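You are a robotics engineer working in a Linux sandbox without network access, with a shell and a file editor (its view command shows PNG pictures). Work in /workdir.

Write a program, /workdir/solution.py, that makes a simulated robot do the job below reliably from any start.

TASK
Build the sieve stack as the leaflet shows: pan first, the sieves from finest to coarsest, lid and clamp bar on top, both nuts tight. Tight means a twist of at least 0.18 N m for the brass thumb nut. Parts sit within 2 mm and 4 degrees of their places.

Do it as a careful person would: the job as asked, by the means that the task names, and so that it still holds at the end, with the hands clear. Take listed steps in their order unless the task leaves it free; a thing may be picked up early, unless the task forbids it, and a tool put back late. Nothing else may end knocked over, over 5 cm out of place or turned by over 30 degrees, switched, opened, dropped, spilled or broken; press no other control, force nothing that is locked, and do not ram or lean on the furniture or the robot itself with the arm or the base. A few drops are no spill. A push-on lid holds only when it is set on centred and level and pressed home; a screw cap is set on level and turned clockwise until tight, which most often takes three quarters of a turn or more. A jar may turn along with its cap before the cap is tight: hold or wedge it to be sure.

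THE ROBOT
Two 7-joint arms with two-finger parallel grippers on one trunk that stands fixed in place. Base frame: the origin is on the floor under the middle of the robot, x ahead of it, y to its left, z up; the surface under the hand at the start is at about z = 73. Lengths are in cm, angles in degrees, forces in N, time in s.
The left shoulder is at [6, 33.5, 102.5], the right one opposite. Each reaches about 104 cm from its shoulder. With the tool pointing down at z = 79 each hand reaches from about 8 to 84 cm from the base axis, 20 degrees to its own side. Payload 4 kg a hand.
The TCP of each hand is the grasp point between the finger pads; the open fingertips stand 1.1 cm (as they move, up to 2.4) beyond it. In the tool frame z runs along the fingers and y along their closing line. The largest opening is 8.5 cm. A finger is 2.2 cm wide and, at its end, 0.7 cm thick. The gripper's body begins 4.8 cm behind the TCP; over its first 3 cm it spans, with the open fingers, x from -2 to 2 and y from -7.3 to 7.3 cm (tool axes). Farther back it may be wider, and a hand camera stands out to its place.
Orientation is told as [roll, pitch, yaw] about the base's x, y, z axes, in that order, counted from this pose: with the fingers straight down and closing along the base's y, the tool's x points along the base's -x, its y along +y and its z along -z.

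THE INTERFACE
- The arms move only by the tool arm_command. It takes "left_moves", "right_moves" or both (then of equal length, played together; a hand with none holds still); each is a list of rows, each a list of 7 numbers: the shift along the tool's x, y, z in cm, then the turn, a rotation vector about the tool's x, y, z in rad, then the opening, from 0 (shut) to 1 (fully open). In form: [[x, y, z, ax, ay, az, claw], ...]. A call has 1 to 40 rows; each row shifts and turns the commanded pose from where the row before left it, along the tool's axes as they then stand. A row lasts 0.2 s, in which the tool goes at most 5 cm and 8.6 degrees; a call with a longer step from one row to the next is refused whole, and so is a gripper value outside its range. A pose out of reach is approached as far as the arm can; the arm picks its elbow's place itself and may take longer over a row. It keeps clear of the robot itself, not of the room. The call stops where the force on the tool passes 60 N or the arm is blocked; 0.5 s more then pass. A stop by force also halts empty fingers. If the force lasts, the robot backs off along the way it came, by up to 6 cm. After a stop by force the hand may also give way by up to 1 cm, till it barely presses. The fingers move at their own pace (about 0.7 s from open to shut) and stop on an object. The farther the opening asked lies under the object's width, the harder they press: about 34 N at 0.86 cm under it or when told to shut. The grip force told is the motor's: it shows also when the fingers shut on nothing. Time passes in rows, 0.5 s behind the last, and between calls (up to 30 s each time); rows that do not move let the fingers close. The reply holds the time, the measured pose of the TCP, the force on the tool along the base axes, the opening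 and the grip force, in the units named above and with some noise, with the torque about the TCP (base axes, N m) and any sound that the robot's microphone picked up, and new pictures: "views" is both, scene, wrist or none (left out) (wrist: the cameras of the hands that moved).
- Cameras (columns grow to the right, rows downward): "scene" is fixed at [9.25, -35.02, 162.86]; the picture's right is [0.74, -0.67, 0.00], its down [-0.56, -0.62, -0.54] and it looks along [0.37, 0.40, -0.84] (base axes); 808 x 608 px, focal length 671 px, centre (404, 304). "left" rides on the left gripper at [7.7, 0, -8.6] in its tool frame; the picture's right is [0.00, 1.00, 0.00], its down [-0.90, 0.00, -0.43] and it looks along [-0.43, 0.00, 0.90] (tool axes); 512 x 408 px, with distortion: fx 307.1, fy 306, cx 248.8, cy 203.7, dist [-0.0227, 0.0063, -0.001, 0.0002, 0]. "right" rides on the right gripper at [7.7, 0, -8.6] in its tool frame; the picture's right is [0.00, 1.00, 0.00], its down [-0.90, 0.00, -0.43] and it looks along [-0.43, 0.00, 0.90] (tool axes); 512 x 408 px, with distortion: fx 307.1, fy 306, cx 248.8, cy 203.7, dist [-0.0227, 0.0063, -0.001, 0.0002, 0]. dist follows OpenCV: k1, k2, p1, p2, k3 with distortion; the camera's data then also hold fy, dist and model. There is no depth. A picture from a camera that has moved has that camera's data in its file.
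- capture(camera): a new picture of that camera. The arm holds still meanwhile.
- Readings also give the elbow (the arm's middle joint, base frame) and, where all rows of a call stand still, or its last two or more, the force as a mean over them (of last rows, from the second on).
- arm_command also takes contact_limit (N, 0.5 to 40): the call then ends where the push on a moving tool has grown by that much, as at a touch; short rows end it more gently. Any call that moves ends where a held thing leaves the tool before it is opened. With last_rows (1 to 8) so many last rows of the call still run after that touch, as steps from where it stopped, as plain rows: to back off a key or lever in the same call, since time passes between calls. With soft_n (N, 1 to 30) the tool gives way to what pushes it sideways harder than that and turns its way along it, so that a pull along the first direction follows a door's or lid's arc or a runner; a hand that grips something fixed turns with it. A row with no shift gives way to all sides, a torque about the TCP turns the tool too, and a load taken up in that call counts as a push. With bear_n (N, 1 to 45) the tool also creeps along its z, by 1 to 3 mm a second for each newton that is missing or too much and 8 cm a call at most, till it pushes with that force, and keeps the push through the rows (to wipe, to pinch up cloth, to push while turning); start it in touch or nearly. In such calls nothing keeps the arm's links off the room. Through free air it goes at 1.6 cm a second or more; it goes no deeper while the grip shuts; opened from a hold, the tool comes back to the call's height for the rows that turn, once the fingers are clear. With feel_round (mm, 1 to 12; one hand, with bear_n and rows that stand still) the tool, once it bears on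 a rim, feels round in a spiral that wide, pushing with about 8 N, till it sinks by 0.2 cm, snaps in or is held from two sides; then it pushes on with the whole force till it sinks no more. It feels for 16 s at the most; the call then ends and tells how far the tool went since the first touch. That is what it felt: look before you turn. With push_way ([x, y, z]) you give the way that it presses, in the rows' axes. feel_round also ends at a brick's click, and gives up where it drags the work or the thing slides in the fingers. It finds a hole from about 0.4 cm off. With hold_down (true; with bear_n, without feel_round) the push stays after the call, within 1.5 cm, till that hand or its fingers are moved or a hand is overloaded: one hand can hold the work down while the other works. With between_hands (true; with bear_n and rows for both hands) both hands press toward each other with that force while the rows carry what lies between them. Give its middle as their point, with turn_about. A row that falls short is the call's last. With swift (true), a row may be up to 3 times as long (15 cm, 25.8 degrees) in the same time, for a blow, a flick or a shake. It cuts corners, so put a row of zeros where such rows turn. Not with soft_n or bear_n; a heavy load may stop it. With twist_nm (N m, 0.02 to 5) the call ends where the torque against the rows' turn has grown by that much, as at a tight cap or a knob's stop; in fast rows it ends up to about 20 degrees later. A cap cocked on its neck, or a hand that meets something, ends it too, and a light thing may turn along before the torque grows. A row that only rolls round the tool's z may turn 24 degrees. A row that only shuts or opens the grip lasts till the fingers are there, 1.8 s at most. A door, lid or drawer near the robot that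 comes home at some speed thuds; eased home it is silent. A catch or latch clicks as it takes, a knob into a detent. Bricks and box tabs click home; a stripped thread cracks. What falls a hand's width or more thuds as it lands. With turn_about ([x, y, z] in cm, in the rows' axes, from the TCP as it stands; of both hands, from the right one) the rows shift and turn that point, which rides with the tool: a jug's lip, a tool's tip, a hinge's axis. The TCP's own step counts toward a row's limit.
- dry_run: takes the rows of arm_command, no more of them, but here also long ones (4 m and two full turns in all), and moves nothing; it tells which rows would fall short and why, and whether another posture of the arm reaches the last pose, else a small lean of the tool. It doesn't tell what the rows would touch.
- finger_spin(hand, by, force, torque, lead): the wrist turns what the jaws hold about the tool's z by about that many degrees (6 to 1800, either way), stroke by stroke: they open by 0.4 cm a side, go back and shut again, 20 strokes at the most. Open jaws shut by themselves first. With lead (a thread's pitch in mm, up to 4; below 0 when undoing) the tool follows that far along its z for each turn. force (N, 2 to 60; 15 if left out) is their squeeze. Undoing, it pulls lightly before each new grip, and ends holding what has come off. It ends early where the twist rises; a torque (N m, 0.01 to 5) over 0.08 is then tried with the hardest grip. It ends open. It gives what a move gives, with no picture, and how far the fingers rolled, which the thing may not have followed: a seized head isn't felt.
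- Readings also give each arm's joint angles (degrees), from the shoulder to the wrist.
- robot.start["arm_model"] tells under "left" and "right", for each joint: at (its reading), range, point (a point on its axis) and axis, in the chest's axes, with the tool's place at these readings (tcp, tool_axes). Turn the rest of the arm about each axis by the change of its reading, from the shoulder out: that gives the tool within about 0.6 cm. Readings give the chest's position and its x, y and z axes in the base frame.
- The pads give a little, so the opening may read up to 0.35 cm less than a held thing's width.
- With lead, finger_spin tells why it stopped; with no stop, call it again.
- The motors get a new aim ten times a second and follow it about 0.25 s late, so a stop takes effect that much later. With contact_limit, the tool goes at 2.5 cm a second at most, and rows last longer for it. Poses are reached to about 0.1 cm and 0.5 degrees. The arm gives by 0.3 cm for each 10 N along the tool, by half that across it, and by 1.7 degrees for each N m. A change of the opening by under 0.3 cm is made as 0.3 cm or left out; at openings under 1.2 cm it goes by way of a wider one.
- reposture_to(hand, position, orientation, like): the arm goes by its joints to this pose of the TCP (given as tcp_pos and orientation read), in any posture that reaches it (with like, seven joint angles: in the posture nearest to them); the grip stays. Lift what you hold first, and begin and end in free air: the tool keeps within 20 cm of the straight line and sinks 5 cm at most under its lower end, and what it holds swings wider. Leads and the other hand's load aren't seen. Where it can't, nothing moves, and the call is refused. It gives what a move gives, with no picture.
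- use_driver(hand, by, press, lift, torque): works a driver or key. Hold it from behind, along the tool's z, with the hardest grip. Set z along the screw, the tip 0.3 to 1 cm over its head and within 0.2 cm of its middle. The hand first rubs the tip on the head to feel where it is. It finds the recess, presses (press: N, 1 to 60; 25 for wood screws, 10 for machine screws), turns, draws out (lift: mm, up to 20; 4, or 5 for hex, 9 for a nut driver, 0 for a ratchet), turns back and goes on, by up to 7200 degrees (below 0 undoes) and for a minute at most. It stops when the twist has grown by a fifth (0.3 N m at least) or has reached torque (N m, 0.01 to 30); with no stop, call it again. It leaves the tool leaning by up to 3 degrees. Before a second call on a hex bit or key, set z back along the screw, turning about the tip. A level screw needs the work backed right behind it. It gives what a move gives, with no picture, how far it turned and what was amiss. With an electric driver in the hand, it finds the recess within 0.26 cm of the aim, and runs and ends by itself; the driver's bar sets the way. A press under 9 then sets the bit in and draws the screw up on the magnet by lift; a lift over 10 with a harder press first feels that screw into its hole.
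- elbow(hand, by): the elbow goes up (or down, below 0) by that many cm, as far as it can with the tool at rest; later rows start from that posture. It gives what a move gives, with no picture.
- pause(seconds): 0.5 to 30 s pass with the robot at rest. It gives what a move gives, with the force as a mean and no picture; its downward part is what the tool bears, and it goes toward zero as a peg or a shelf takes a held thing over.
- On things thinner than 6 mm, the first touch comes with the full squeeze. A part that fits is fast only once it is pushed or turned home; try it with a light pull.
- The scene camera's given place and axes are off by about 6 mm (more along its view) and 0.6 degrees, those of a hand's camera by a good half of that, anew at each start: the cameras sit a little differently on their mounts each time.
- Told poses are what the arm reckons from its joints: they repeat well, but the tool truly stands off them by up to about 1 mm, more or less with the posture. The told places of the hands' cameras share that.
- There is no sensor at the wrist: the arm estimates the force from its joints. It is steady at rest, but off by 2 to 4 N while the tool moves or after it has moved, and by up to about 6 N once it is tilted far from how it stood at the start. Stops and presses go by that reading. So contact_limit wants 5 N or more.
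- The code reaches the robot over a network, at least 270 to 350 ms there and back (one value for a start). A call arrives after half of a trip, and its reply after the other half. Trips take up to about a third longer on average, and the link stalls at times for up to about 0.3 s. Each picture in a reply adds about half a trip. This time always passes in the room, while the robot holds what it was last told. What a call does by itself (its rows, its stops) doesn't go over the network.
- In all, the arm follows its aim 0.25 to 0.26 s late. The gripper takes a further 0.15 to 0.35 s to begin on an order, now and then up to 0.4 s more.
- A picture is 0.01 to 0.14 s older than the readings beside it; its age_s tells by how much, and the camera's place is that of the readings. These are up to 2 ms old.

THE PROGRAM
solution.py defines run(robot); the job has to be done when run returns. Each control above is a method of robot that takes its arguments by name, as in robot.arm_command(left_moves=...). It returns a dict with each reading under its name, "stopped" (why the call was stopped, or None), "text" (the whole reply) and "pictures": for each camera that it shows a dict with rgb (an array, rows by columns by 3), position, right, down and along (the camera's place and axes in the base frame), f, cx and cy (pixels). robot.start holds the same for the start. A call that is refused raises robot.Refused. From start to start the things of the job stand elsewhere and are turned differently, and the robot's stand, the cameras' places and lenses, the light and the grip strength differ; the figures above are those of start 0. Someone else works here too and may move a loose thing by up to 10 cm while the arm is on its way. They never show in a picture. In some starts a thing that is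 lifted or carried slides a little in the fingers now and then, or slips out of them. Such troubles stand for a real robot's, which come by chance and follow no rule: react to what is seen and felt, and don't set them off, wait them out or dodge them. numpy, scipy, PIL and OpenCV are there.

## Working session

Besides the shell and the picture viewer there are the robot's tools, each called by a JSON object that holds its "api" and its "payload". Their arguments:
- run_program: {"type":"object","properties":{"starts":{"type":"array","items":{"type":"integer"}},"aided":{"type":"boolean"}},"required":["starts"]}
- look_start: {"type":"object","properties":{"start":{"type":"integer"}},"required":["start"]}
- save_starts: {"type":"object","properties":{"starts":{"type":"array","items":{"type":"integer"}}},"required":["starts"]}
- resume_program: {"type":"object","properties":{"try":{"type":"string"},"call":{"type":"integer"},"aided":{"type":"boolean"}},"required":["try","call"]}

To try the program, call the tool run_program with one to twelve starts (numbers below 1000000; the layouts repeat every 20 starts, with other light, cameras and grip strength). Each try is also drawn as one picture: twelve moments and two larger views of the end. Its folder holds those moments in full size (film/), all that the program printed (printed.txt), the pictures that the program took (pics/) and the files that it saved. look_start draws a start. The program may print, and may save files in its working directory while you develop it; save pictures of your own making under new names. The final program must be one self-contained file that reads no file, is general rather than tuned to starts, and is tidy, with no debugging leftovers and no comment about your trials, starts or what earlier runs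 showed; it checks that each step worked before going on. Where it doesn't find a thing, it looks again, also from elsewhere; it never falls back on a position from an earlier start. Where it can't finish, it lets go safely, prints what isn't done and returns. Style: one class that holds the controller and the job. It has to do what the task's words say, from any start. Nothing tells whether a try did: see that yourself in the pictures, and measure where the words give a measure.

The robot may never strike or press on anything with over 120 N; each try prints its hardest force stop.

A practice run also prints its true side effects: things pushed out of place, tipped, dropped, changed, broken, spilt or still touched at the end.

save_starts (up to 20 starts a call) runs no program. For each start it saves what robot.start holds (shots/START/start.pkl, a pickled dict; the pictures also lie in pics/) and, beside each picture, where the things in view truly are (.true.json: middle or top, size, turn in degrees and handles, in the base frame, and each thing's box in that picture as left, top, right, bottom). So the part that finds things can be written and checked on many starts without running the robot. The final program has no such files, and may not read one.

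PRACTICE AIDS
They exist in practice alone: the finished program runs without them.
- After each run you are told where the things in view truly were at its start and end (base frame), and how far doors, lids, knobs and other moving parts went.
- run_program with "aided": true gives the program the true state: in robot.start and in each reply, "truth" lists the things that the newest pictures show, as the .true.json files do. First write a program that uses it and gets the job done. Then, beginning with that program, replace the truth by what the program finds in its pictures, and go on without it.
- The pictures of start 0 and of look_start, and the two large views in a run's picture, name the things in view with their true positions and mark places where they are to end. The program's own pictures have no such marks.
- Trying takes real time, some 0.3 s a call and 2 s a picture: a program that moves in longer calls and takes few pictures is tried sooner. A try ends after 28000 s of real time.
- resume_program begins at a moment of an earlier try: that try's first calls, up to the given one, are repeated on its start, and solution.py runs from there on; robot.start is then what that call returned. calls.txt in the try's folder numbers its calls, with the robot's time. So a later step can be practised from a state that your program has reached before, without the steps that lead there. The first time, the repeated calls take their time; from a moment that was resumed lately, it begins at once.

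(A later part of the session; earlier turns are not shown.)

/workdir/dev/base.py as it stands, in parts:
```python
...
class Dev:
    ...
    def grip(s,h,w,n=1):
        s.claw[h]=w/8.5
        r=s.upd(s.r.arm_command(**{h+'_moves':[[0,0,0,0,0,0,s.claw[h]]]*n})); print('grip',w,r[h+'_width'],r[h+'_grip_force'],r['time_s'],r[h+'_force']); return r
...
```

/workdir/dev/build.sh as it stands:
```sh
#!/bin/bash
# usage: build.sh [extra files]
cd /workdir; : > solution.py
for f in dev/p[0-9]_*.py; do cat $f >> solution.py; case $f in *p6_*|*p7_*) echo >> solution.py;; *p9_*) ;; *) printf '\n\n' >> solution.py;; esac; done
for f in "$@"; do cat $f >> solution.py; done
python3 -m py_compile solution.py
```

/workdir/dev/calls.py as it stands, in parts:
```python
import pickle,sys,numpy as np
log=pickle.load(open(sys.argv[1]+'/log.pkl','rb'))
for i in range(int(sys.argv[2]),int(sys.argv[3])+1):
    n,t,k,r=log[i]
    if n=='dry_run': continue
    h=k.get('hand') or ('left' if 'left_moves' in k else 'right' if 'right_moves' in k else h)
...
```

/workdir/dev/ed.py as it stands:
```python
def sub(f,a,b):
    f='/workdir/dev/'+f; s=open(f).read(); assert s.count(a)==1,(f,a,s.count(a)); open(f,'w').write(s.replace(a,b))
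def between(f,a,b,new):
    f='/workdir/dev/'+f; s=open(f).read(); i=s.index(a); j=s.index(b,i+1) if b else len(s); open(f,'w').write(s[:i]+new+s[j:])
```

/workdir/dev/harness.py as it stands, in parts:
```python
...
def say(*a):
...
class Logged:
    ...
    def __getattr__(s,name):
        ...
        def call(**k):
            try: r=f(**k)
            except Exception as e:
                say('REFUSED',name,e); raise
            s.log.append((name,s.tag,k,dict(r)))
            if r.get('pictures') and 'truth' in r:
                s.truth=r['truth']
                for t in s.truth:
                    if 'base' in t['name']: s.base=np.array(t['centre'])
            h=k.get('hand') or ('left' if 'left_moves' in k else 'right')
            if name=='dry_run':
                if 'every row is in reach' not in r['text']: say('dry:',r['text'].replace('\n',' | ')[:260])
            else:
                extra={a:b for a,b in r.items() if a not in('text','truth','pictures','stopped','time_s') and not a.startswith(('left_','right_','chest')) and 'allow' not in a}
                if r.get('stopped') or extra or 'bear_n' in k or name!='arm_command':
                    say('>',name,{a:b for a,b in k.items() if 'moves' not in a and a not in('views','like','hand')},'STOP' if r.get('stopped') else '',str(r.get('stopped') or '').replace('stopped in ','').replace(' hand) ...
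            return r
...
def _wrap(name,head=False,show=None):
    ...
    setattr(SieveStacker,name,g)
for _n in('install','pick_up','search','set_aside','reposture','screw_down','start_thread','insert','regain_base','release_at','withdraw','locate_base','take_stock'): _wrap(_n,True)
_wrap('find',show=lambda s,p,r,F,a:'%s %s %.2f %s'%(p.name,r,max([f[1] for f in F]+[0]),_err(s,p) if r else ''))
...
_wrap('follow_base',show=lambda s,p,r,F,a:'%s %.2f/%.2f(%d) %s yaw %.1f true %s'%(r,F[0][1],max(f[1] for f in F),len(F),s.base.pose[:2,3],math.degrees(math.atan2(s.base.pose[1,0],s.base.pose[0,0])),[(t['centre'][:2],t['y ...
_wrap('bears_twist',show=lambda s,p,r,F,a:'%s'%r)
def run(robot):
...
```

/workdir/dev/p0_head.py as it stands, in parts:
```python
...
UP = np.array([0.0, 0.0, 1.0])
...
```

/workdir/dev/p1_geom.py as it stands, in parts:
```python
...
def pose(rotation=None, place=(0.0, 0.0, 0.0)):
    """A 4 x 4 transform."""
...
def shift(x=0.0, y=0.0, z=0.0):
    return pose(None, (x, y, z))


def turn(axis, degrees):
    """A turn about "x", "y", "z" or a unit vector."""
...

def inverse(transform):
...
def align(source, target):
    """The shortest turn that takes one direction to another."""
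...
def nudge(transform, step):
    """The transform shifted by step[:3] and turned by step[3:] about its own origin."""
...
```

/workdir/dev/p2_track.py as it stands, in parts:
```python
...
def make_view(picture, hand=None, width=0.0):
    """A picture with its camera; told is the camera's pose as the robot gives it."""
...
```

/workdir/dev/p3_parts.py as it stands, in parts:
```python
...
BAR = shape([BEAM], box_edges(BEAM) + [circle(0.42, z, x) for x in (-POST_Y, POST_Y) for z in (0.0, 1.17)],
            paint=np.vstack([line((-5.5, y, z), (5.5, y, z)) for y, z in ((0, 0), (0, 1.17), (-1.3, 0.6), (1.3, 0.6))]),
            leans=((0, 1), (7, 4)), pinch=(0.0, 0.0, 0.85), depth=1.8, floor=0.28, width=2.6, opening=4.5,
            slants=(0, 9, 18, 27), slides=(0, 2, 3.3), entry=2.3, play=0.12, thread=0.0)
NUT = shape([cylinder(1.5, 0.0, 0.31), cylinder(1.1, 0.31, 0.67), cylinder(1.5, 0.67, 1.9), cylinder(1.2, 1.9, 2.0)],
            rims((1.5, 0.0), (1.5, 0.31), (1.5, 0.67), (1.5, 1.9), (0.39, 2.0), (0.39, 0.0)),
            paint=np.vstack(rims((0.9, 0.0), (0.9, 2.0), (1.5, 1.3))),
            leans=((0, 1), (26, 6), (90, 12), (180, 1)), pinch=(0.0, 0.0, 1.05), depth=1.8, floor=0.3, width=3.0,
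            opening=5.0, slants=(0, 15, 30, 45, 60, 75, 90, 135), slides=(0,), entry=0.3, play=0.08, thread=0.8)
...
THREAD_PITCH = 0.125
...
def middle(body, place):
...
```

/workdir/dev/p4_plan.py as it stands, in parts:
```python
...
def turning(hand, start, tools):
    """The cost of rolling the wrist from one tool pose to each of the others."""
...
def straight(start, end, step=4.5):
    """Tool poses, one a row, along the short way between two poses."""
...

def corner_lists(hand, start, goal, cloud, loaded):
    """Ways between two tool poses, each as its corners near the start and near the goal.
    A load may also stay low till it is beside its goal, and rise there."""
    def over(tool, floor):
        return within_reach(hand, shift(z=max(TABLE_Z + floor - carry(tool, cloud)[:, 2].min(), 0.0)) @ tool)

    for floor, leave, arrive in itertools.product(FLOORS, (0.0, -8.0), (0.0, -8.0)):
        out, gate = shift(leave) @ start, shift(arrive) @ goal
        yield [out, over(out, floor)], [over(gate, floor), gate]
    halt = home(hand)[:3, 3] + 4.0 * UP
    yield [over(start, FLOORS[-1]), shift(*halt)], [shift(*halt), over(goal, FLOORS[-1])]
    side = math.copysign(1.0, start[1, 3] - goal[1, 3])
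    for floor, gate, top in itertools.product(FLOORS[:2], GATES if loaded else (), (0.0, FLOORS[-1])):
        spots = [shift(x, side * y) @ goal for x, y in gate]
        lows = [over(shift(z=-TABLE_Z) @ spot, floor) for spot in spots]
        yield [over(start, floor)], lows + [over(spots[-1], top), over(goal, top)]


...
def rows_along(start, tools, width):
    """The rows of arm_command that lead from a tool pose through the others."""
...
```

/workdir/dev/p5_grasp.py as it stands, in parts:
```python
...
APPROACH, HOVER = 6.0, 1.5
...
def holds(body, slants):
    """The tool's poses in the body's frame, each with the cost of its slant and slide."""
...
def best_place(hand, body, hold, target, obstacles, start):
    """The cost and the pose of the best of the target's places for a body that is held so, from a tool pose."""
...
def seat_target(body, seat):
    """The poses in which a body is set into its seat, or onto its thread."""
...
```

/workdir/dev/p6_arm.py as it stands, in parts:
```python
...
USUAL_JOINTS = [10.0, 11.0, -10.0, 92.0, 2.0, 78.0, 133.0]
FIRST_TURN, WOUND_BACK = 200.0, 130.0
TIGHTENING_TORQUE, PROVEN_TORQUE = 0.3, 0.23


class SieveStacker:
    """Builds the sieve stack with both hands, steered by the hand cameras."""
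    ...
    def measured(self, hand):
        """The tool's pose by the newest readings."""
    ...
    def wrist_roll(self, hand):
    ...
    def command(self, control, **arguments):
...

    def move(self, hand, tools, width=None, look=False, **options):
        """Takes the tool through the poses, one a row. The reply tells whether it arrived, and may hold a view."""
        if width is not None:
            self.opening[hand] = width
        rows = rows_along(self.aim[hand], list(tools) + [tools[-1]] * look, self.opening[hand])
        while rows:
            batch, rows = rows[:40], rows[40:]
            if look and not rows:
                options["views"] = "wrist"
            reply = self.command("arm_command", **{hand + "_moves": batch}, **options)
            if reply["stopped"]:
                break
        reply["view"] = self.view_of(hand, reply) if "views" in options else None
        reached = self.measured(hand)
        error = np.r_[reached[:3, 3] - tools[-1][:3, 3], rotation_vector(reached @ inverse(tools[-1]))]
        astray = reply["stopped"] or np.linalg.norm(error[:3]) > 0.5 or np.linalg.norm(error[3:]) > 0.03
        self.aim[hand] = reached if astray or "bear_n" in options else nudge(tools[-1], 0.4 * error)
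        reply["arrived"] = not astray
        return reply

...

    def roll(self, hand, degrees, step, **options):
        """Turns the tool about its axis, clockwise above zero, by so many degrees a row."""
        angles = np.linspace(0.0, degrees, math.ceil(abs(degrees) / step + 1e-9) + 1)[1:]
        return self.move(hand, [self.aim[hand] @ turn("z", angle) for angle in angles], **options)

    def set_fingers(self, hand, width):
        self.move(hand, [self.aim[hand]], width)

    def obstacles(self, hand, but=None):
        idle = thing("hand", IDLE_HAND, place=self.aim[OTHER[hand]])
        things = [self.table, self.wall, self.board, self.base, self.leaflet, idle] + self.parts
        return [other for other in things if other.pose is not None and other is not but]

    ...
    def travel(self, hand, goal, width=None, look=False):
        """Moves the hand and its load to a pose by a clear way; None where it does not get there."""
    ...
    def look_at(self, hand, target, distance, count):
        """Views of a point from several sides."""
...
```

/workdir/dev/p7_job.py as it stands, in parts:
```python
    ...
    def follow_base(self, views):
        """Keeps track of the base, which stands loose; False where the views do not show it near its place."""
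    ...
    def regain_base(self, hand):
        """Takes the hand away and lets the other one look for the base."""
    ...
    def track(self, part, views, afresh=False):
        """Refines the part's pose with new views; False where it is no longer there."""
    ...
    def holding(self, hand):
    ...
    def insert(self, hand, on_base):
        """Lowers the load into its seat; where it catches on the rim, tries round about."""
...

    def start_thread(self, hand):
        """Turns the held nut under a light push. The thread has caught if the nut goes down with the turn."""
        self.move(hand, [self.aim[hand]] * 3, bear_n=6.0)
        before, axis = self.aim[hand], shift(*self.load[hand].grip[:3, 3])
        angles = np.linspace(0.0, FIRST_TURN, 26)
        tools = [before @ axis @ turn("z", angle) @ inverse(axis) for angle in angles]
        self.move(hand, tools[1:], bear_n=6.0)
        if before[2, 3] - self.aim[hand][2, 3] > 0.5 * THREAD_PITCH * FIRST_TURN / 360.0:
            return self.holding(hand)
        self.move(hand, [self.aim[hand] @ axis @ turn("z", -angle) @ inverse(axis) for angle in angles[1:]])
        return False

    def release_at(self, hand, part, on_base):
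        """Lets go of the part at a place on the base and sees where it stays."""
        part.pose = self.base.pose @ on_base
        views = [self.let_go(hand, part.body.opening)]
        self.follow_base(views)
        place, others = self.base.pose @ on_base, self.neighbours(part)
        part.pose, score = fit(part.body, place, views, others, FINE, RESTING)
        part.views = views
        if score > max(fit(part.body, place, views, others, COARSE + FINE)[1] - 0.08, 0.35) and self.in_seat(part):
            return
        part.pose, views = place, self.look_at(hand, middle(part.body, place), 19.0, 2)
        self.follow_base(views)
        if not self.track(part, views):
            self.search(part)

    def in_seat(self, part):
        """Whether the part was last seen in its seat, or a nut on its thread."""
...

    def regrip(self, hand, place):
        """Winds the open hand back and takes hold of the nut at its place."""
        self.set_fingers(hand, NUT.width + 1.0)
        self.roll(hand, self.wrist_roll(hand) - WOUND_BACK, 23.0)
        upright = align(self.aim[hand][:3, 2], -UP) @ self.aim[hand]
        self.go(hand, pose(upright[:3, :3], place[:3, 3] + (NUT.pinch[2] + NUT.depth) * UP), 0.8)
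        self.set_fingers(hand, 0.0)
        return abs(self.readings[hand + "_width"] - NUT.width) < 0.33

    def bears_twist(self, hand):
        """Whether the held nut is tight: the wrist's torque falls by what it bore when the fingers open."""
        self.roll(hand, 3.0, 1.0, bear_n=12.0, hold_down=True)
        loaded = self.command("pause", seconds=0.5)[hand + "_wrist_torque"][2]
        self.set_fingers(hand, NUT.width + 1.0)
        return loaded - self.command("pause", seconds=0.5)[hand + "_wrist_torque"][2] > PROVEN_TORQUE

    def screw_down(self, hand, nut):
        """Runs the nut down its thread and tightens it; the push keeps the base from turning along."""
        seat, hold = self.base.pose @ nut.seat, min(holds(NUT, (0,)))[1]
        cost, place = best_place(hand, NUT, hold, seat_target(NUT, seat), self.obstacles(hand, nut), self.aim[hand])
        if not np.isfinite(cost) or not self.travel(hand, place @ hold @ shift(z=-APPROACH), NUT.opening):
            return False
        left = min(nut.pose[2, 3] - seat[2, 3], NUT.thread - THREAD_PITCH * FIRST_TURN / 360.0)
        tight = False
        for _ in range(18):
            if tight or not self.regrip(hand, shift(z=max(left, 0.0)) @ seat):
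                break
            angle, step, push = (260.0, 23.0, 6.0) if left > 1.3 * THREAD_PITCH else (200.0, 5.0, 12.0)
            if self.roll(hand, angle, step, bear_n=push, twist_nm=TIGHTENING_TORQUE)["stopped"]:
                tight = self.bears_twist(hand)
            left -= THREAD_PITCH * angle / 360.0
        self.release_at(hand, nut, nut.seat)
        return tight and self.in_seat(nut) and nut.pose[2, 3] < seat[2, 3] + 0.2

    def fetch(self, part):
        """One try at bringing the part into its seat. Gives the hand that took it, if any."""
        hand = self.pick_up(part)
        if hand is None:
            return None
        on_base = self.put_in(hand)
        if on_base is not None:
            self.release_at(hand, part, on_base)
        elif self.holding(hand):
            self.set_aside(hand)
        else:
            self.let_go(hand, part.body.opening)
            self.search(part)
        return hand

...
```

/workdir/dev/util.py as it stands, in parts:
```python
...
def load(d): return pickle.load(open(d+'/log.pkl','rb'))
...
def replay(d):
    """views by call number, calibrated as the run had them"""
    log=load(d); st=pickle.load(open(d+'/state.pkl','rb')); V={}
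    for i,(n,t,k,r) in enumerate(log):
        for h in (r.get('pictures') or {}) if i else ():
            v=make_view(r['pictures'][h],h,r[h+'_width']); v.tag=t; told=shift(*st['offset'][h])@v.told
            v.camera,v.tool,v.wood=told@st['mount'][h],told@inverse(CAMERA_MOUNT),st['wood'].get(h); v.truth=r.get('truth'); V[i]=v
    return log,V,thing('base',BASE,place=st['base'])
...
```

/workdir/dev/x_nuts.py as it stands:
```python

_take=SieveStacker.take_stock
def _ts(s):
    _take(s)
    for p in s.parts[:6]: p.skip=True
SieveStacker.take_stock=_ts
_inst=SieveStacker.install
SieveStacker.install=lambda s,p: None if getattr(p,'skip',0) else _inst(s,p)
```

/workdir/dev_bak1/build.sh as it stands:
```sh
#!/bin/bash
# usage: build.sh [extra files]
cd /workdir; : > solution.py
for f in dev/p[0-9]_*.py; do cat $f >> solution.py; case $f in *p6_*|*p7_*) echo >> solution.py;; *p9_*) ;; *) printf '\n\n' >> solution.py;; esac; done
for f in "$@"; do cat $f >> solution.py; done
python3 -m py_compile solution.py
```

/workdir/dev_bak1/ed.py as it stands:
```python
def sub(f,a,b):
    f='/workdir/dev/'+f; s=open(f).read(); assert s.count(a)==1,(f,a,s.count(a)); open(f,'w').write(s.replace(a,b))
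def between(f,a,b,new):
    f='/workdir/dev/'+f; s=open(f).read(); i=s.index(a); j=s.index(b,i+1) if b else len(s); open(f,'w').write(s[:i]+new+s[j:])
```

```bash
cd /workdir && python3 - <<'E'
import sys; sys.path.insert(0,'dev')
from ed import *
between('p6_arm.py','    def move(','        if width is not None:','''    def move(self, hand, tools, width=None, look=False, bound=False, **options):
        """Takes the tool through the poses, one a row; bound says that it holds something fast and may lag.
        The reply tells whether it arrived, and may hold a view."""
''')
between('p6_arm.py','        astray = ','        reply["arrived"]','''        error = np.zeros(6) if bound else error
        astray = reply["stopped"] or np.linalg.norm(error[:3]) > 0.5 or np.linalg.norm(error[3:]) > 0.03
        self.aim[hand] = reached if astray else nudge(tools[-1], 0.4 * error)
''')
between('p6_arm.py','    def roll(','    def obstacles','''    def set_fingers(self, hand, width):
        self.move(hand, [self.aim[hand]], width, bound=True)

''')
sub('p6_arm.py','''FIRST_TURN, WOUND_BACK = 200.0, 130.0
TIGHTENING_TORQUE, PROVEN_TORQUE = 0.3, 0.23
''','''FIRST_TURN, WOUND_BACK, SCREWING_HEIGHT = 200.0, 135.0, 3.15
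TIGHTENING_TORQUE, PROVEN_TORQUE = 0.3, 0.26
''')
sub('p4_plan.py','''def corner_lists(''','''def rolled(tool, degrees, step, about=(0.0, 0.0, 0.0)):
    """Tool poses, one a row, for a roll that is clockwise above zero, about a point in the tool's frame."""
    angles = np.linspace(0.0, degrees, math.ceil(abs(degrees) / step) + 1)
    return [tool @ shift(*about) @ turn("z", angle) @ inverse(shift(*about)) for angle in angles]


def corner_lists(''')
between('p7_job.py','    def start_thread(','    def release_at(','''    def start_thread(self, hand):
        """Turns the held nut under a light push. The thread has caught if the nut goes down with the turn."""
        resting, axis = self.aim[hand], self.load[hand].grip[:3, 3]
        self.move(hand, [shift(z=-0.25) @ resting], bound=True)
        height = self.measured(hand)[2, 3]
        self.move(hand, rolled(self.aim[hand], FIRST_TURN, 8.0, axis), bound=True)
        sunk = height - self.measured(hand)[2, 3]
        caught = sunk > 0.5 * THREAD_PITCH * FIRST_TURN / 360.0
        if not caught:
            self.move(hand, rolled(shift(z=0.2) @ self.aim[hand], -FIRST_TURN, 8.0, axis), bound=True)
        return caught and self.holding(hand)

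''')
sub('p7_job.py','''        part.pose, views = place, self.look_at(hand, middle(part.body, place), 19.0, 2)
        self.follow_base(views)
        if not self.track(part, views):
''','''        part.pose = place
        views = self.look_at(hand, middle(part.body, place), 19.0, 2)
        if not self.follow_base(views):
            self.regain_base(hand)
        part.pose = self.base.pose @ on_base
        if not self.track(part, views):
''')
between('p7_job.py','    def regrip(','    def fetch(','''    def regrip(self, hand, place):
        """Winds the open hand back and takes hold of the nut at its place."""
        path = rolled(self.aim[hand], self.wrist_roll(hand) - WOUND_BACK, 23.0)
        upright = align(path[-1][:3, 2], -UP) @ path[-1]
        goal = pose(upright[:3, :3], place[:3, 3] + SCREWING_HEIGHT * UP)
        arrived = self.move(hand, path + straight(path[-1], goal, 1.0))["arrived"]
        if arrived:
            self.set_fingers(hand, 0.0)
        return arrived and abs(self.readings[hand + "_width"] - NUT.width) < 0.33

    def twist_borne(self, hand, height):
        """Twists the held nut a little more and lets go: the wrist's torque falls by what the nut bore."""
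        tool = shift(z=height - self.aim[hand][2, 3]) @ self.aim[hand]
        self.move(hand, rolled(tool, 4.0, 2.0), bound=True)
        loaded = self.command("pause", seconds=0.5)[hand + "_wrist_torque"][2]
        self.set_fingers(hand, NUT.opening)
        return loaded - self.readings[hand + "_wrist_torque"][2]

    def screw_down(self, hand, nut):
        """Runs the nut down its thread and tightens it, slowly and with a push that keeps the base from turning."""
        seat, hold = self.base.pose @ nut.seat, min(holds(NUT, (0,)))[1]
        cost, place = best_place(hand, NUT, hold, seat_target(NUT, seat), self.obstacles(hand, nut), self.aim[hand])
        if not np.isfinite(cost) or not self.travel(hand, place @ hold @ shift(z=-APPROACH), NUT.opening):
            return False
        left = np.clip(nut.pose[2, 3] - seat[2, 3], 0.0, NUT.thread - THREAD_PITCH * FIRST_TURN / 360.0)
        tight = False
        for _ in range(20):
            if tight or not self.regrip(hand, shift(z=left) @ seat):
                break
            last_turns = left < 1.3 * THREAD_PITCH
            angle, step, push = (195.0, 5.0, 0.35) if last_turns else (270.0, 23.0, 0.15)
            start, roll = self.aim[hand], self.wrist_roll(hand)
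            reply = self.move(hand, rolled(shift(z=-push) @ start, angle, step), bound=True, twist_nm=TIGHTENING_TORQUE)
            turned = roll - self.wrist_roll(hand) if reply["stopped"] else angle
            left = max(left - THREAD_PITCH * turned / 360.0, 0.0)
            if last_turns or reply["stopped"]:
                tight = self.twist_borne(hand, self.measured(hand)[2, 3]) > PROVEN_TORQUE
            else:
                self.set_fingers(hand, NUT.opening)
        self.release_at(hand, nut, shift(z=0.0 if tight else left) @ nut.seat)
        return tight and self.in_seat(nut) and nut.pose[2, 3] < seat[2, 3] + 0.2

''')
sub('harness.py',"_wrap('bears_twist',show=lambda s,p,r,F,a:'%s'%r)","_wrap('twist_borne',show=lambda s,p,r,F,a:'%.2f'%r)\n_wrap('start_thread',show=lambda s,p,r,F,a:'%s sunk %.2f'%(r,np.subtract(*[l[3][a[0]+'_tcp_pos'][2] for l in s.robot.log[-2 if r else -3:][:2]])))")
sub('harness.py',"'screw_down','start_thread',","'screw_down',")
sub('harness.py',"or 'bear_n' in k or name!='arm_command':","or 'twist_nm' in k or name not in('arm_command','pause'):")
sub('p7_job.py','''    def twist_borne(self, hand, height):
        """Twists the held nut a little more and lets go: the wrist's torque falls by what the nut bore."""
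        tool = shift(z=height - self.aim[hand][2, 3]) @ self.aim[hand]
''','''    def twist_borne(self, hand):
        """Twists the held nut a little more and lets go: the wrist's torque falls by what the nut bore."""
        tool = shift(z=self.measured(hand)[2, 3] - self.aim[hand][2, 3]) @ self.aim[hand]
''')
sub('p7_job.py','self.twist_borne(hand, self.measured(hand)[2, 3])','self.twist_borne(hand)')
E
dev/build.sh dev/harness.py dev/x_nuts.py
grep -n "regrip\|def screw" dev/p7_job.py | head -3; head -c 600 runs/013_start18/calls.txt; sed -n '84,86p' runs/013_start18/calls.txt
```

```text
350:    def regrip(self, hand, place):
368:    def screw_down(self, hand, nut):
377:            if tight or not self.regrip(hand, shift(z=left) @ seat):
1 0.9 s arm_command
2 6.9 s reposture_to
3 7.2 s dry_run
4 8.4 s arm_command
5 9.7 s dry_run
6 11.6 s arm_command
7 12.8 s dry_run
8 15.4 s arm_command
9 15.8 s dry_run
10 18.0 s arm_command
11 18.5 s dry_run
12 21.1 s arm_command
13 21.6 s dry_run
14 24.3 s arm_command
15 24.8 s dry_run
16 27.4 s arm_command
17 28.0 s dry_run
18 32.3 s arm_command
19 32.9 s dry_run
20 36.4 s arm_command
21 36.8 s dry_run
22 39.4 s arm_command
23 39.9 s dry_run
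24 42.4 s arm_command
25 43.2 s dry_run
26 45.2 s arm_command
27 45.8 s dry_run
28 47.8 s arm_command
29 48.3 s dry_run
30 50.7 s arm_command
31 51.2 s84 170.6 s arm_command
85 172.4 s arm_command
86 178.6 s arm_command
```

```bash
cd /workdir && cat > dev/x_drop.py <<'E'

_rng=np.random.default_rng(); _move=SieveStacker.move; DROP_P=0.25
def _mv(s,hand,tools,width=None,look=False,**k):
    part=s.load[hand]; tools=list(tools)
    if part and s.robot.tag and s.robot.tag[0]=='travel' and len(tools)>6 and np.linalg.norm(tools[-1][:2,3]-s.base.pose[:2,3])<11 and _rng.random()<DROP_P:
        n=int(len(tools)*_rng.uniform(.35,1.0)); tools=(tools+[tools[-1]]*3)[:n+3]
        rows=rows_along(s.aim[hand],tools,0.0)[:40]
        for r in rows[-3:]: r[6]=(part.body.width+.9)/8.5
        s.command('arm_command',**{hand+'_moves':rows}); s.aim[hand]=s.measured(hand)
        say('INJECTED DROP',part.name,'from',(inverse(s.base.pose)@tools[-2]@part.grip)[:3,3])
        reply=_move(s,hand,[s.aim[hand]],0.0,look); reply['arrived']=False; reply['stopped']='injected'
        return reply
    return _move(s,hand,tools,width,look,**k)
SieveStacker.move=_mv
_search=SieveStacker.search
def _se(s,part):
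    r=s.robot.capture(camera='scene')
    key={'pan':'bottom pan','lid':'sieve lid','left nut':'brass thumb nut','right nut':'brass thumb nut'}.get(part.name,part.name)
    say('SCENE',part.name,[(np.array(t['centre'])-s.base.pose[:3,3],t['tilt']) for t in r.get('truth',[]) if t['name']==key])
    return _search(s,part)
SieveStacker.search=_se
_inst=SieveStacker.install
def _in(s,p):
    if getattr(s,'broken',0) and p.body not in(BAR,NUT): return
    try: _inst(s,p)
    except RuntimeError as e:
        say('GAVE UP',e); print('gave up',e); s.broken=1
        if p.body is BAR or any(s.load.values()): raise
SieveStacker.install=_in
E
sed -i 's/p.body not in(BAR,NUT)/p.body is not BAR and p.body is not NUT/' dev/x_drop.py
python3 - <<'E'
import sys; sys.path.insert(0,'/workdir/dev')
from ed import *
sub('harness.py',"            if name=='dry_run':","            if name=='capture': pass\n            elif name=='dry_run':")
sub('util.py',"            v=make_view(r['pictures'][h],h,r[h+'_width']); v.tag=t; told","            if h=='scene': continue\n            v=make_view(r['pictures'][h],h,r[h+'_width']); v.tag=t; told")
E
dev/build.sh dev/harness.py dev/x_drop.py
```

```text
(no output)
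```

{"api": "run_program", "payload": {"starts": [1,2,3,5,6,7,9,10,11,12,13,14], "aided": true}}

```text
start 1: the program ran to its end; ended at 732 s after 309 calls; force stops 0; side effects: none; picture: runs/014_start1/film.png
truly, at the start (base frame, cm): bottom pan middle [52.3, -36.6, 75.7], turned 81.0 degrees; finest sieve middle [51.1, 21.5, 75.7], turned 147.0 degrees; fine sieve middle [36.9, -33.8, 75.7], turned -3.0 degrees; medium sieve middle [36.4, 36.5, 75.4], turned 67.0 degrees; coarse sieve middle [38.5, 14.2, 75.7], turned -98.0 degrees; sieve lid middle [58.1, -20.3, 75.2], turned 92.0 degrees; clamp bar middle [58.3, -3.6, 74.6], turned 96.0 degrees; brass thumb nut middle [38.8, 27.7, 75.0], turned 80.0 degrees; brass thumb nut middle [50.6, -23.0, 75.0], turned 89.0 degrees; grader base middle [43.5, -1.0, 83.9], turned -90.0 degrees; sieves board middle [46.5, -1.0, 73.5], turned -90.0 degrees; sieve stack leaflet middle [76.7, -5.2, 86.3], turned -83.0 degrees
truly, at the end (base frame, cm): bottom pan middle [43.5, -1.0, 77.2], turned 109.0 degrees; finest sieve middle [43.6, -0.9, 79.9], turned 132.0 degrees; fine sieve middle [43.6, -1.0, 82.6], turned 11.0 degrees; medium sieve middle [43.6, -1.0, 85.3], turned 8.0 degrees; coarse sieve middle [43.6, -0.9, 88.0], turned -98.0 degrees; sieve lid middle [43.5, -0.8, 90.2], turned 106.0 degrees; clamp bar middle [43.6, -0.9, 92.1], turned 90.0 degrees; brass thumb nut middle [43.5, 5.4, 93.7], turned 61.0 degrees; brass thumb nut middle [43.5, -7.4, 93.7], turned 80.0 degrees; grader base middle [43.5, -1.0, 83.9], turned -90.0 degrees; sieves board middle [46.5, -1.0, 73.5], turned -90.0 degrees
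The stack is built and both nuts are tight.

start 2: the program ran to its end; ended at 717 s after 320 calls; force stops 0; side effects: none; picture: runs/014_start2/film.png
truly, at the start (base frame, cm): bottom pan middle [50.2, -23.1, 75.5], turned -3.0 degrees; finest sieve middle [66.6, 32.3, 75.7], turned 99.0 degrees; fine sieve middle [67.2, -21.5, 75.7], turned 155.0 degrees; medium sieve middle [60.3, 52.1, 75.3], turned -59.0 degrees; coarse sieve middle [50.5, 31.5, 75.7], turned -75.0 degrees; sieve lid middle [67.8, -1.0, 75.2], turned 166.0 degrees; clamp bar middle [65.0, 14.0, 74.6], turned -90.0 degrees; brass thumb nut middle [66.7, 41.3, 75.0], turned -115.0 degrees; brass thumb nut middle [64.8, -12.0, 75.0], turned -155.0 degrees; grader base middle [53.5, 14.0, 83.9], turned -90.0 degrees; sieves board middle [56.5, 14.0, 73.5], turned -90.0 degrees
truly, at the end (base frame, cm): bottom pan middle [53.5, 14.0, 77.2], turned 27.0 degrees; finest sieve middle [53.5, 14.0, 79.9], turned 73.0 degrees; fine sieve middle [53.5, 14.0, 82.6], turned -176.0 degrees; medium sieve middle [53.4, 14.0, 85.3], turned -107.0 degrees; coarse sieve middle [53.5, 14.0, 88.0], turned -94.0 degrees; sieve lid middle [53.5, 14.1, 90.2], turned -180.0 degrees; clamp bar middle [53.5, 13.9, 92.1], turned -90.0 degrees; brass thumb nut middle [53.5, 20.4, 93.7], turned -152.0 degrees; brass thumb nut middle [53.5, 7.6, 93.7], turned -161.0 degrees; grader base middle [53.5, 14.0, 83.9], turned -90.0 degrees
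The stack is built and both nuts are tight.

start 3: the program ran to its end; ended at 675 s after 294 calls; force stops 0; side effects: none; picture: runs/014_start3/film.png
truly, at the start (base frame, cm): bottom pan middle [50.5, -20.0, 75.7], turned -87.0 degrees; finest sieve middle [71.1, 19.3, 75.7], turned -76.0 degrees; fine sieve middle [54.5, -34.0, 75.7], turned -26.0 degrees; medium sieve middle [63.3, 37.1, 75.3], turned -19.0 degrees; coarse sieve middle [56.6, 17.6, 75.7], turned 92.0 degrees; sieve lid middle [63.4, -21.1, 75.2], turned -108.0 degrees; clamp bar middle [71.3, -4.6, 74.6], turned -113.0 degrees; brass thumb nut middle [59.9, 25.2, 75.0], turned -169.0 degrees; brass thumb nut middle [72.1, -27.6, 75.0], turned 161.0 degrees; grader base middle [58.5, -1.0, 83.9], turned -90.0 degrees; sieves board middle [61.5, -1.0, 73.5], turned -90.0 degrees
truly, at the end (base frame, cm): bottom pan middle [58.5, -1.0, 77.2], turned -71.0 degrees; finest sieve middle [51.5, -0.8, 77.8], turned -92.0 degrees; fine sieve middle [54.5, -34.0, 75.7], turned -26.0 degrees; medium sieve middle [63.3, 37.1, 75.3], turned -20.0 degrees; coarse sieve middle [56.6, 17.6, 75.7], turned 92.0 degrees; sieve lid middle [63.4, -21.1, 75.2], turned -108.0 degrees; clamp bar middle [58.5, -1.0, 92.1], turned -90.0 degrees; brass thumb nut middle [58.5, 5.4, 93.7], turned 158.0 degrees; grader base middle [58.5, -1.0, 83.9], turned -90.0 degrees
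gave up the finest sieve was not found
Not done: finest sieve, fine sieve, medium sieve, coarse sieve, lid.

start 5: the program ran to its end; ended at 1000 s after 504 calls; force stops 0; side effects: none; picture: runs/014_start5/film.png
truly, at the start (base frame, cm): bottom pan middle [52.1, -25.2, 75.7], turned 172.0 degrees; finest sieve middle [51.6, 22.8, 75.7], turned -148.0 degrees; fine sieve middle [33.4, -23.0, 75.7], turned 58.0 degrees; medium sieve middle [46.5, 41.8, 75.4], turned 177.0 degrees; coarse sieve middle [33.5, 25.3, 75.7], turned 0.0 degrees; sieve lid middle [39.6, -10.7, 75.2], turned 95.0 degrees; clamp bar middle [50.9, -0.2, 74.6], turned 85.0 degrees; brass thumb nut middle [37.7, 34.8, 75.0], turned -137.0 degrees; brass thumb nut middle [31.0, -33.2, 74.5], turned 67.0 degrees; grader base middle [38.5, 4.0, 83.9], turned -90.0 degrees; sieves board middle [41.5, 4.0, 73.5], turned -90.0 degrees; sieve stack leaflet middle [71.0, 2.6, 86.3], turned -89.0 degrees
truly, at the end (base frame, cm): bottom pan middle [38.5, 4.0, 77.2], turned -139.0 degrees; finest sieve middle [38.5, 4.0, 79.9], turned -161.0 degrees; fine sieve middle [38.5, 4.0, 82.6], turned 71.0 degrees; medium sieve middle [38.5, 4.0, 85.3], turned 124.0 degrees; coarse sieve middle [38.5, 4.0, 88.0], turned -11.0 degrees; sieve lid middle [39.0, 4.0, 90.5], turned 119.0 degrees; clamp bar middle [38.5, 4.0, 92.4], turned 90.0 degrees; brass thumb nut middle [37.7, 34.8, 75.0], turned -137.0 degrees; brass thumb nut middle [31.0, -33.3, 74.5], turned 68.0 degrees; grader base middle [38.5, 4.0, 83.9], turned -90.0 degrees; sieves board middle [41.5, 4.0, 73.5], turned -90.0 degrees
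gave up the lid was not found
gave up the clamp bar could not be fitted
Stopped: the clamp bar could not be fitted.
Not done: lid, clamp bar, left nut, right nut.

start 6: the program ran to its end; ended at 737 s after 334 calls; force stops 0; side effects: sieve medium on the floor; picture: runs/014_start6/film.png
truly, at the start (base frame, cm): bottom pan middle [38.6, -7.3, 75.5], turned 140.0 degrees; finest sieve middle [61.2, 24.2, 75.7], turned 175.0 degrees; fine sieve middle [38.6, -20.2, 75.5], turned 56.0 degrees; medium sieve middle [41.2, 43.7, 75.7], turned 56.0 degrees; coarse sieve middle [45.1, 29.8, 75.7], turned 27.0 degrees; sieve lid middle [52.6, -9.3, 75.2], turned -15.0 degrees; clamp bar middle [60.0, 9.0, 74.6], turned -90.0 degrees; brass thumb nut middle [53.4, 40.7, 75.0], turned -124.0 degrees; brass thumb nut middle [61.0, -23.7, 75.0], turned -19.0 degrees; grader base middle [48.5, 9.0, 83.9], turned -90.0 degrees; sieves board middle [51.5, 9.0, 73.5], turned -90.0 degrees
truly, at the end (base frame, cm): bottom pan middle [48.5, 9.0, 77.2], turned 109.0 degrees; finest sieve middle [48.4, 9.0, 79.9], turned 160.0 degrees; fine sieve middle [48.3, 9.0, 82.6], turned -7.0 degrees; medium sieve middle [38.8, 7.8, 1.7], turned 127.0 degrees; coarse sieve middle [45.1, 29.8, 75.7], turned 27.0 degrees; sieve lid middle [52.6, -9.3, 75.2], turned -15.0 degrees; clamp bar middle [48.5, 9.1, 92.1], turned -90.0 degrees; brass thumb nut middle [48.5, 15.4, 93.7], turned -158.0 degrees; brass thumb nut middle [48.5, 2.6, 93.7], turned -9.0 degrees; grader base middle [48.5, 9.0, 83.9], turned -90.0 degrees; sieves board middle [51.5, 9.0, 73.5], turned -90.0 degrees
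gave up the medium sieve was not found
Not done: medium sieve, coarse sieve, lid.

start 7: the program ran to its end; ended at 1159 s after 525 calls; force stops 0; side effects: none; picture: runs/014_start7/film.png
truly, at the start (base frame, cm): bottom pan middle [57.0, -25.6, 75.7], turned 124.0 degrees; finest sieve middle [57.6, 29.2, 75.7], turned -178.0 degrees; fine sieve middle [39.0, -11.4, 75.6], turned 84.0 degrees; medium sieve middle [47.0, 46.4, 75.4], turned 124.0 degrees; coarse sieve middle [38.2, 32.4, 75.4], turned 149.0 degrees; sieve lid middle [53.0, -7.2, 75.2], turned -7.0 degrees; clamp bar middle [60.0, 9.0, 74.6], turned -90.0 degrees; brass thumb nut middle [57.8, 40.3, 75.0], turned -73.0 degrees; brass thumb nut middle [41.5, -27.9, 74.6], turned 72.0 degrees; grader base middle [48.5, 9.0, 83.9], turned -90.0 degrees; sieves board middle [51.5, 9.0, 73.5], turned -90.0 degrees; sieve stack leaflet middle [86.2, 7.9, 86.3], turned -88.0 degrees
truly, at the end (base frame, cm): bottom pan middle [48.5, 9.0, 77.2], turned 155.0 degrees; finest sieve middle [48.5, 8.9, 79.9], turned 168.0 degrees; fine sieve middle [48.8, 9.1, 82.9], turned -54.0 degrees; medium sieve middle [47.0, 46.7, 75.4], turned 125.0 degrees; coarse sieve middle [37.9, 32.4, 75.4], turned 149.0 degrees; sieve lid middle [53.0, -7.2, 75.2], turned -7.0 degrees; clamp bar middle [48.4, 9.0, 92.1], turned -91.0 degrees; brass thumb nut middle [48.5, 15.4, 93.7], turned -80.0 degrees; brass thumb nut middle [48.4, 2.6, 93.7], turned 140.0 degrees; grader base middle [48.5, 9.0, 83.9], turned -90.0 degrees; sieves board middle [51.5, 9.0, 73.5], turned -90.0 degrees
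gave up the fine sieve was not found
Not done: fine sieve, medium sieve, coarse sieve, lid.

start 9: the program ran to its end; ended at 887 s after 388 calls; force stops 0; side effects: none; picture: runs/014_start9/film.png
truly, at the start (base frame, cm): bottom pan middle [57.3, -6.1, 75.7], turned -76.0 degrees; finest sieve middle [48.6, 24.7, 75.5], turned 105.0 degrees; fine sieve middle [50.9, -19.3, 75.7], turned -60.0 degrees; medium sieve middle [66.8, 46.6, 75.4], turned 86.0 degrees; coarse sieve middle [50.7, 38.3, 75.7], turned 106.0 degrees; sieve lid middle [70.0, -8.0, 75.2], turned -18.0 degrees; clamp bar middle [70.0, 9.0, 74.6], turned -90.0 degrees; brass thumb nut middle [75.5, 35.5, 74.5], turned 85.0 degrees; brass thumb nut middle [60.5, -18.0, 75.0], turned 164.0 degrees; grader base middle [58.5, 9.0, 83.9], turned -90.0 degrees; sieves board middle [61.5, 9.0, 73.5], turned -90.0 degrees
truly, at the end (base frame, cm): bottom pan middle [58.5, 9.1, 77.2], turned 80.0 degrees; finest sieve middle [58.5, 9.1, 79.9], turned 135.0 degrees; fine sieve middle [58.5, 9.0, 82.6], turned -43.0 degrees; medium sieve middle [58.6, 9.1, 85.3], turned 44.0 degrees; coarse sieve middle [58.6, 9.1, 88.0], turned 94.0 degrees; sieve lid middle [58.5, 9.1, 90.2], turned -3.0 degrees; clamp bar middle [58.5, 9.0, 92.1], turned -90.0 degrees; brass thumb nut middle [58.5, 15.4, 93.7], turned -124.0 degrees; brass thumb nut middle [58.5, 2.6, 93.7], turned 172.0 degrees; grader base middle [58.5, 9.0, 83.9], turned -90.0 degrees
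The stack is built and both nuts are tight.

start 10: the program ran to its end; ended at 597 s after 292 calls; force stops 0; side effects: none; picture: runs/014_start10/film.png
truly, at the start (base frame, cm): bottom pan middle [44.5, -20.4, 75.7], turned 17.0 degrees; finest sieve middle [49.0, 18.4, 75.7], turned -102.0 degrees; fine sieve middle [38.6, -32.8, 75.7], turned -139.0 degrees; medium sieve middle [37.8, 37.5, 75.3], turned -145.0 degrees; coarse sieve middle [35.5, 14.9, 75.7], turned 177.0 degrees; sieve lid middle [57.3, -20.9, 75.2], turned -95.0 degrees; clamp bar middle [58.8, 3.1, 74.6], turned 123.0 degrees; brass thumb nut middle [51.0, 36.9, 74.0], turned 112.0 degrees; brass thumb nut middle [53.8, -32.9, 75.0], turned -140.0 degrees; grader base middle [43.5, -1.0, 83.9], turned -90.0 degrees; sieves board middle [46.5, -1.0, 73.5], turned -90.0 degrees; sieve stack leaflet middle [78.3, 0.2, 86.3], turned -96.0 degrees
truly, at the end (base frame, cm): bottom pan middle [43.4, -1.0, 77.2], turned 19.0 degrees; finest sieve middle [49.0, 18.4, 75.7], turned -102.0 degrees; fine sieve middle [38.6, -32.8, 75.7], turned -139.0 degrees; medium sieve middle [37.8, 37.5, 75.3], turned -145.0 degrees; coarse sieve middle [35.5, 14.9, 75.7], turned 177.0 degrees; sieve lid middle [57.3, -20.9, 75.2], turned -95.0 degrees; clamp bar middle [43.5, -1.0, 92.1], turned 90.0 degrees; brass thumb nut middle [43.5, 5.4, 93.7], turned 64.0 degrees; brass thumb nut middle [45.5, -8.9, 77.2], turned 111.0 degrees; grader base middle [43.5, -1.0, 83.9], turned -90.0 degrees; sieves board middle [46.5, -1.0, 73.5], turned -90.0 degrees
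gave up the pan was not found
gave up the right nut was not found
Not done: pan, finest sieve, fine sieve, medium sieve, coarse sieve, lid, right nut.

start 11: the program ran to its end; ended at 337 s after 167 calls; force stops 0; side effects: none; picture: runs/014_start11/film.png
truly, at the start (base frame, cm): bottom pan middle [52.4, -25.4, 75.7], turned -88.0 degrees; finest sieve middle [64.5, 11.7, 75.7], turned 24.0 degrees; fine sieve middle [53.2, -37.8, 75.7], turned -166.0 degrees; medium sieve middle [70.6, 26.2, 75.7], turned 128.0 degrees; coarse sieve middle [50.6, 11.1, 75.7], turned 80.0 degrees; sieve lid middle [66.3, -28.5, 75.2], turned -166.0 degrees; clamp bar middle [73.3, -10.0, 74.6], turned -118.0 degrees; brass thumb nut middle [54.8, 32.3, 74.0], turned -155.0 degrees; brass thumb nut middle [69.7, -36.8, 75.0], turned -73.0 degrees; grader base middle [58.5, -6.0, 83.9], turned -90.0 degrees; sieves board middle [61.5, -6.0, 73.5], turned -90.0 degrees
truly, at the end (base frame, cm): bottom pan middle [58.5, -5.9, 77.2], turned -73.0 degrees; finest sieve middle [58.5, -6.0, 79.9], turned 10.0 degrees; fine sieve middle [58.5, -6.1, 82.6], turned -152.0 degrees; medium sieve middle [59.5, -5.7, 86.0], turned -9.0 degrees; coarse sieve middle [50.6, 11.1, 75.7], turned 80.0 degrees; sieve lid middle [66.3, -28.5, 75.2], turned -166.0 degrees; clamp bar middle [61.6, -5.3, 88.3], turned -94.0 degrees; brass thumb nut middle [54.8, 32.3, 74.0], turned -155.0 degrees; brass thumb nut middle [69.7, -36.8, 75.0], turned -73.0 degrees; grader base middle [58.5, -6.0, 83.9], turned -90.0 degrees
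gave up the medium sieve was not found
gave up the clamp bar was not found
Stopped: the clamp bar was not found.
Not done: medium sieve, coarse sieve, lid, clamp bar, left nut, right nut.

start 12: the program ran to its end; ended at 698 s after 301 calls; force stops 0; side effects: none; picture: runs/014_start12/film.png
truly, at the start (base frame, cm): bottom pan middle [54.8, -11.7, 75.7], turned -108.0 degrees; finest sieve middle [66.9, 27.4, 75.7], turned 176.0 degrees; fine sieve middle [62.5, -28.6, 75.7], turned 174.0 degrees; medium sieve middle [52.5, 41.3, 75.4], turned -27.0 degrees; coarse sieve middle [49.7, 19.5, 75.7], turned 70.0 degrees; sieve lid middle [72.9, -12.0, 75.2], turned -59.0 degrees; clamp bar middle [70.0, 4.0, 74.6], turned -90.0 degrees; brass thumb nut middle [66.4, 40.9, 74.6], turned 115.0 degrees; brass thumb nut middle [70.7, -24.0, 75.0], turned 134.0 degrees; grader base middle [58.5, 4.0, 83.9], turned -90.0 degrees; sieves board middle [61.5, 4.0, 73.5], turned -90.0 degrees
truly, at the end (base frame, cm): bottom pan middle [58.5, 4.0, 77.2], turned -106.0 degrees; finest sieve middle [58.6, 4.0, 79.9], turned 160.0 degrees; fine sieve middle [58.6, 4.0, 82.6], turned -170.0 degrees; medium sieve middle [58.5, 4.0, 85.3], turned -72.0 degrees; coarse sieve middle [58.5, 4.0, 88.0], turned 70.0 degrees; sieve lid middle [58.5, 4.0, 90.2], turned -44.0 degrees; clamp bar middle [58.6, 4.0, 92.1], turned -90.0 degrees; brass thumb nut middle [58.5, 10.4, 93.7], turned 78.0 degrees; brass thumb nut middle [58.5, -2.4, 93.7], turned 124.0 degrees; grader base middle [58.5, 4.0, 83.9], turned -90.0 degrees
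The stack is built and both nuts are tight.

start 13: the program ran to its end; ended at 733 s after 319 calls; force stops 0; side effects: none; picture: runs/014_start13/film.png
truly, at the start (base frame, cm): bottom pan middle [33.9, -12.6, 75.6], turned -156.0 degrees; finest sieve middle [58.3, 18.9, 75.7], turned 5.0 degrees; fine sieve middle [59.4, -28.3, 75.5], turned -32.0 degrees; medium sieve middle [36.2, 32.9, 75.7], turned 24.0 degrees; coarse sieve middle [40.5, 21.5, 75.7], turned -75.0 degrees; sieve lid middle [56.7, -16.4, 75.2], turned 79.0 degrees; clamp bar middle [58.4, 0.6, 74.6], turned 137.0 degrees; brass thumb nut middle [53.5, 36.7, 75.0], turned -23.0 degrees; brass thumb nut middle [50.2, -30.6, 75.0], turned -75.0 degrees; grader base middle [43.5, 4.0, 83.9], turned -90.0 degrees; sieves board middle [46.5, 4.0, 73.5], turned -90.0 degrees
truly, at the end (base frame, cm): bottom pan middle [43.6, 4.1, 77.2], turned 127.0 degrees; finest sieve middle [43.6, 4.1, 79.9], turned -10.0 degrees; fine sieve middle [43.5, 4.0, 82.6], turned 1.0 degrees; medium sieve middle [43.5, 4.1, 85.3], turned 9.0 degrees; coarse sieve middle [43.5, 4.1, 88.0], turned 125.0 degrees; sieve lid middle [43.4, 4.2, 90.2], turned 99.0 degrees; clamp bar middle [43.5, 4.0, 92.1], turned 90.0 degrees; brass thumb nut middle [43.5, 10.5, 93.7], turned -57.0 degrees; brass thumb nut middle [43.5, -2.3, 93.7], turned -39.0 degrees; grader base middle [43.5, 4.1, 83.9], turned -90.0 degrees; sieves board middle [46.5, 4.0, 73.5], turned -90.0 degrees
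The stack is built and both nuts are tight.

start 14: the program ran to its end; ended at 901 s after 398 calls; force stops 0; side effects: none; picture: runs/014_start14/film.png
truly, at the start (base frame, cm): bottom pan middle [53.4, -1.0, 75.7], turned 5.0 degrees; finest sieve middle [74.2, 31.4, 75.6], turned 175.0 degrees; fine sieve middle [66.9, -5.7, 75.7], turned 158.0 degrees; medium sieve middle [56.3, 45.2, 75.7], turned -111.0 degrees; coarse sieve middle [48.3, 31.3, 75.5], turned -93.0 degrees; sieve lid middle [68.2, -22.7, 75.1], turned -15.0 degrees; clamp bar middle [72.7, 14.0, 74.6], turned 145.0 degrees; brass thumb nut middle [74.7, 43.0, 74.5], turned 107.0 degrees; brass thumb nut middle [54.3, -13.6, 75.0], turned -16.0 degrees; grader base middle [58.5, 14.0, 83.9], turned -90.0 degrees; sieves board middle [61.5, 14.0, 73.5], turned -90.0 degrees
truly, at the end (base frame, cm): bottom pan middle [58.6, 14.0, 77.2], turned 7.0 degrees; finest sieve middle [58.6, 14.0, 79.9], turned 144.0 degrees; fine sieve middle [58.5, 14.0, 82.6], turned 172.0 degrees; medium sieve middle [58.4, 14.0, 85.3], turned -139.0 degrees; coarse sieve middle [58.5, 14.0, 88.0], turned -78.0 degrees; sieve lid middle [58.5, 14.0, 90.2], turned 33.0 degrees; clamp bar middle [58.5, 14.1, 92.1], turned 90.0 degrees; brass thumb nut middle [58.5, 20.4, 93.7], turned 38.0 degrees; brass thumb nut middle [58.5, 7.6, 93.7], turned 10.0 degrees; grader base middle [58.5, 14.0, 83.9], turned -90.0 degrees
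The stack is built and both nuts are tight.
```

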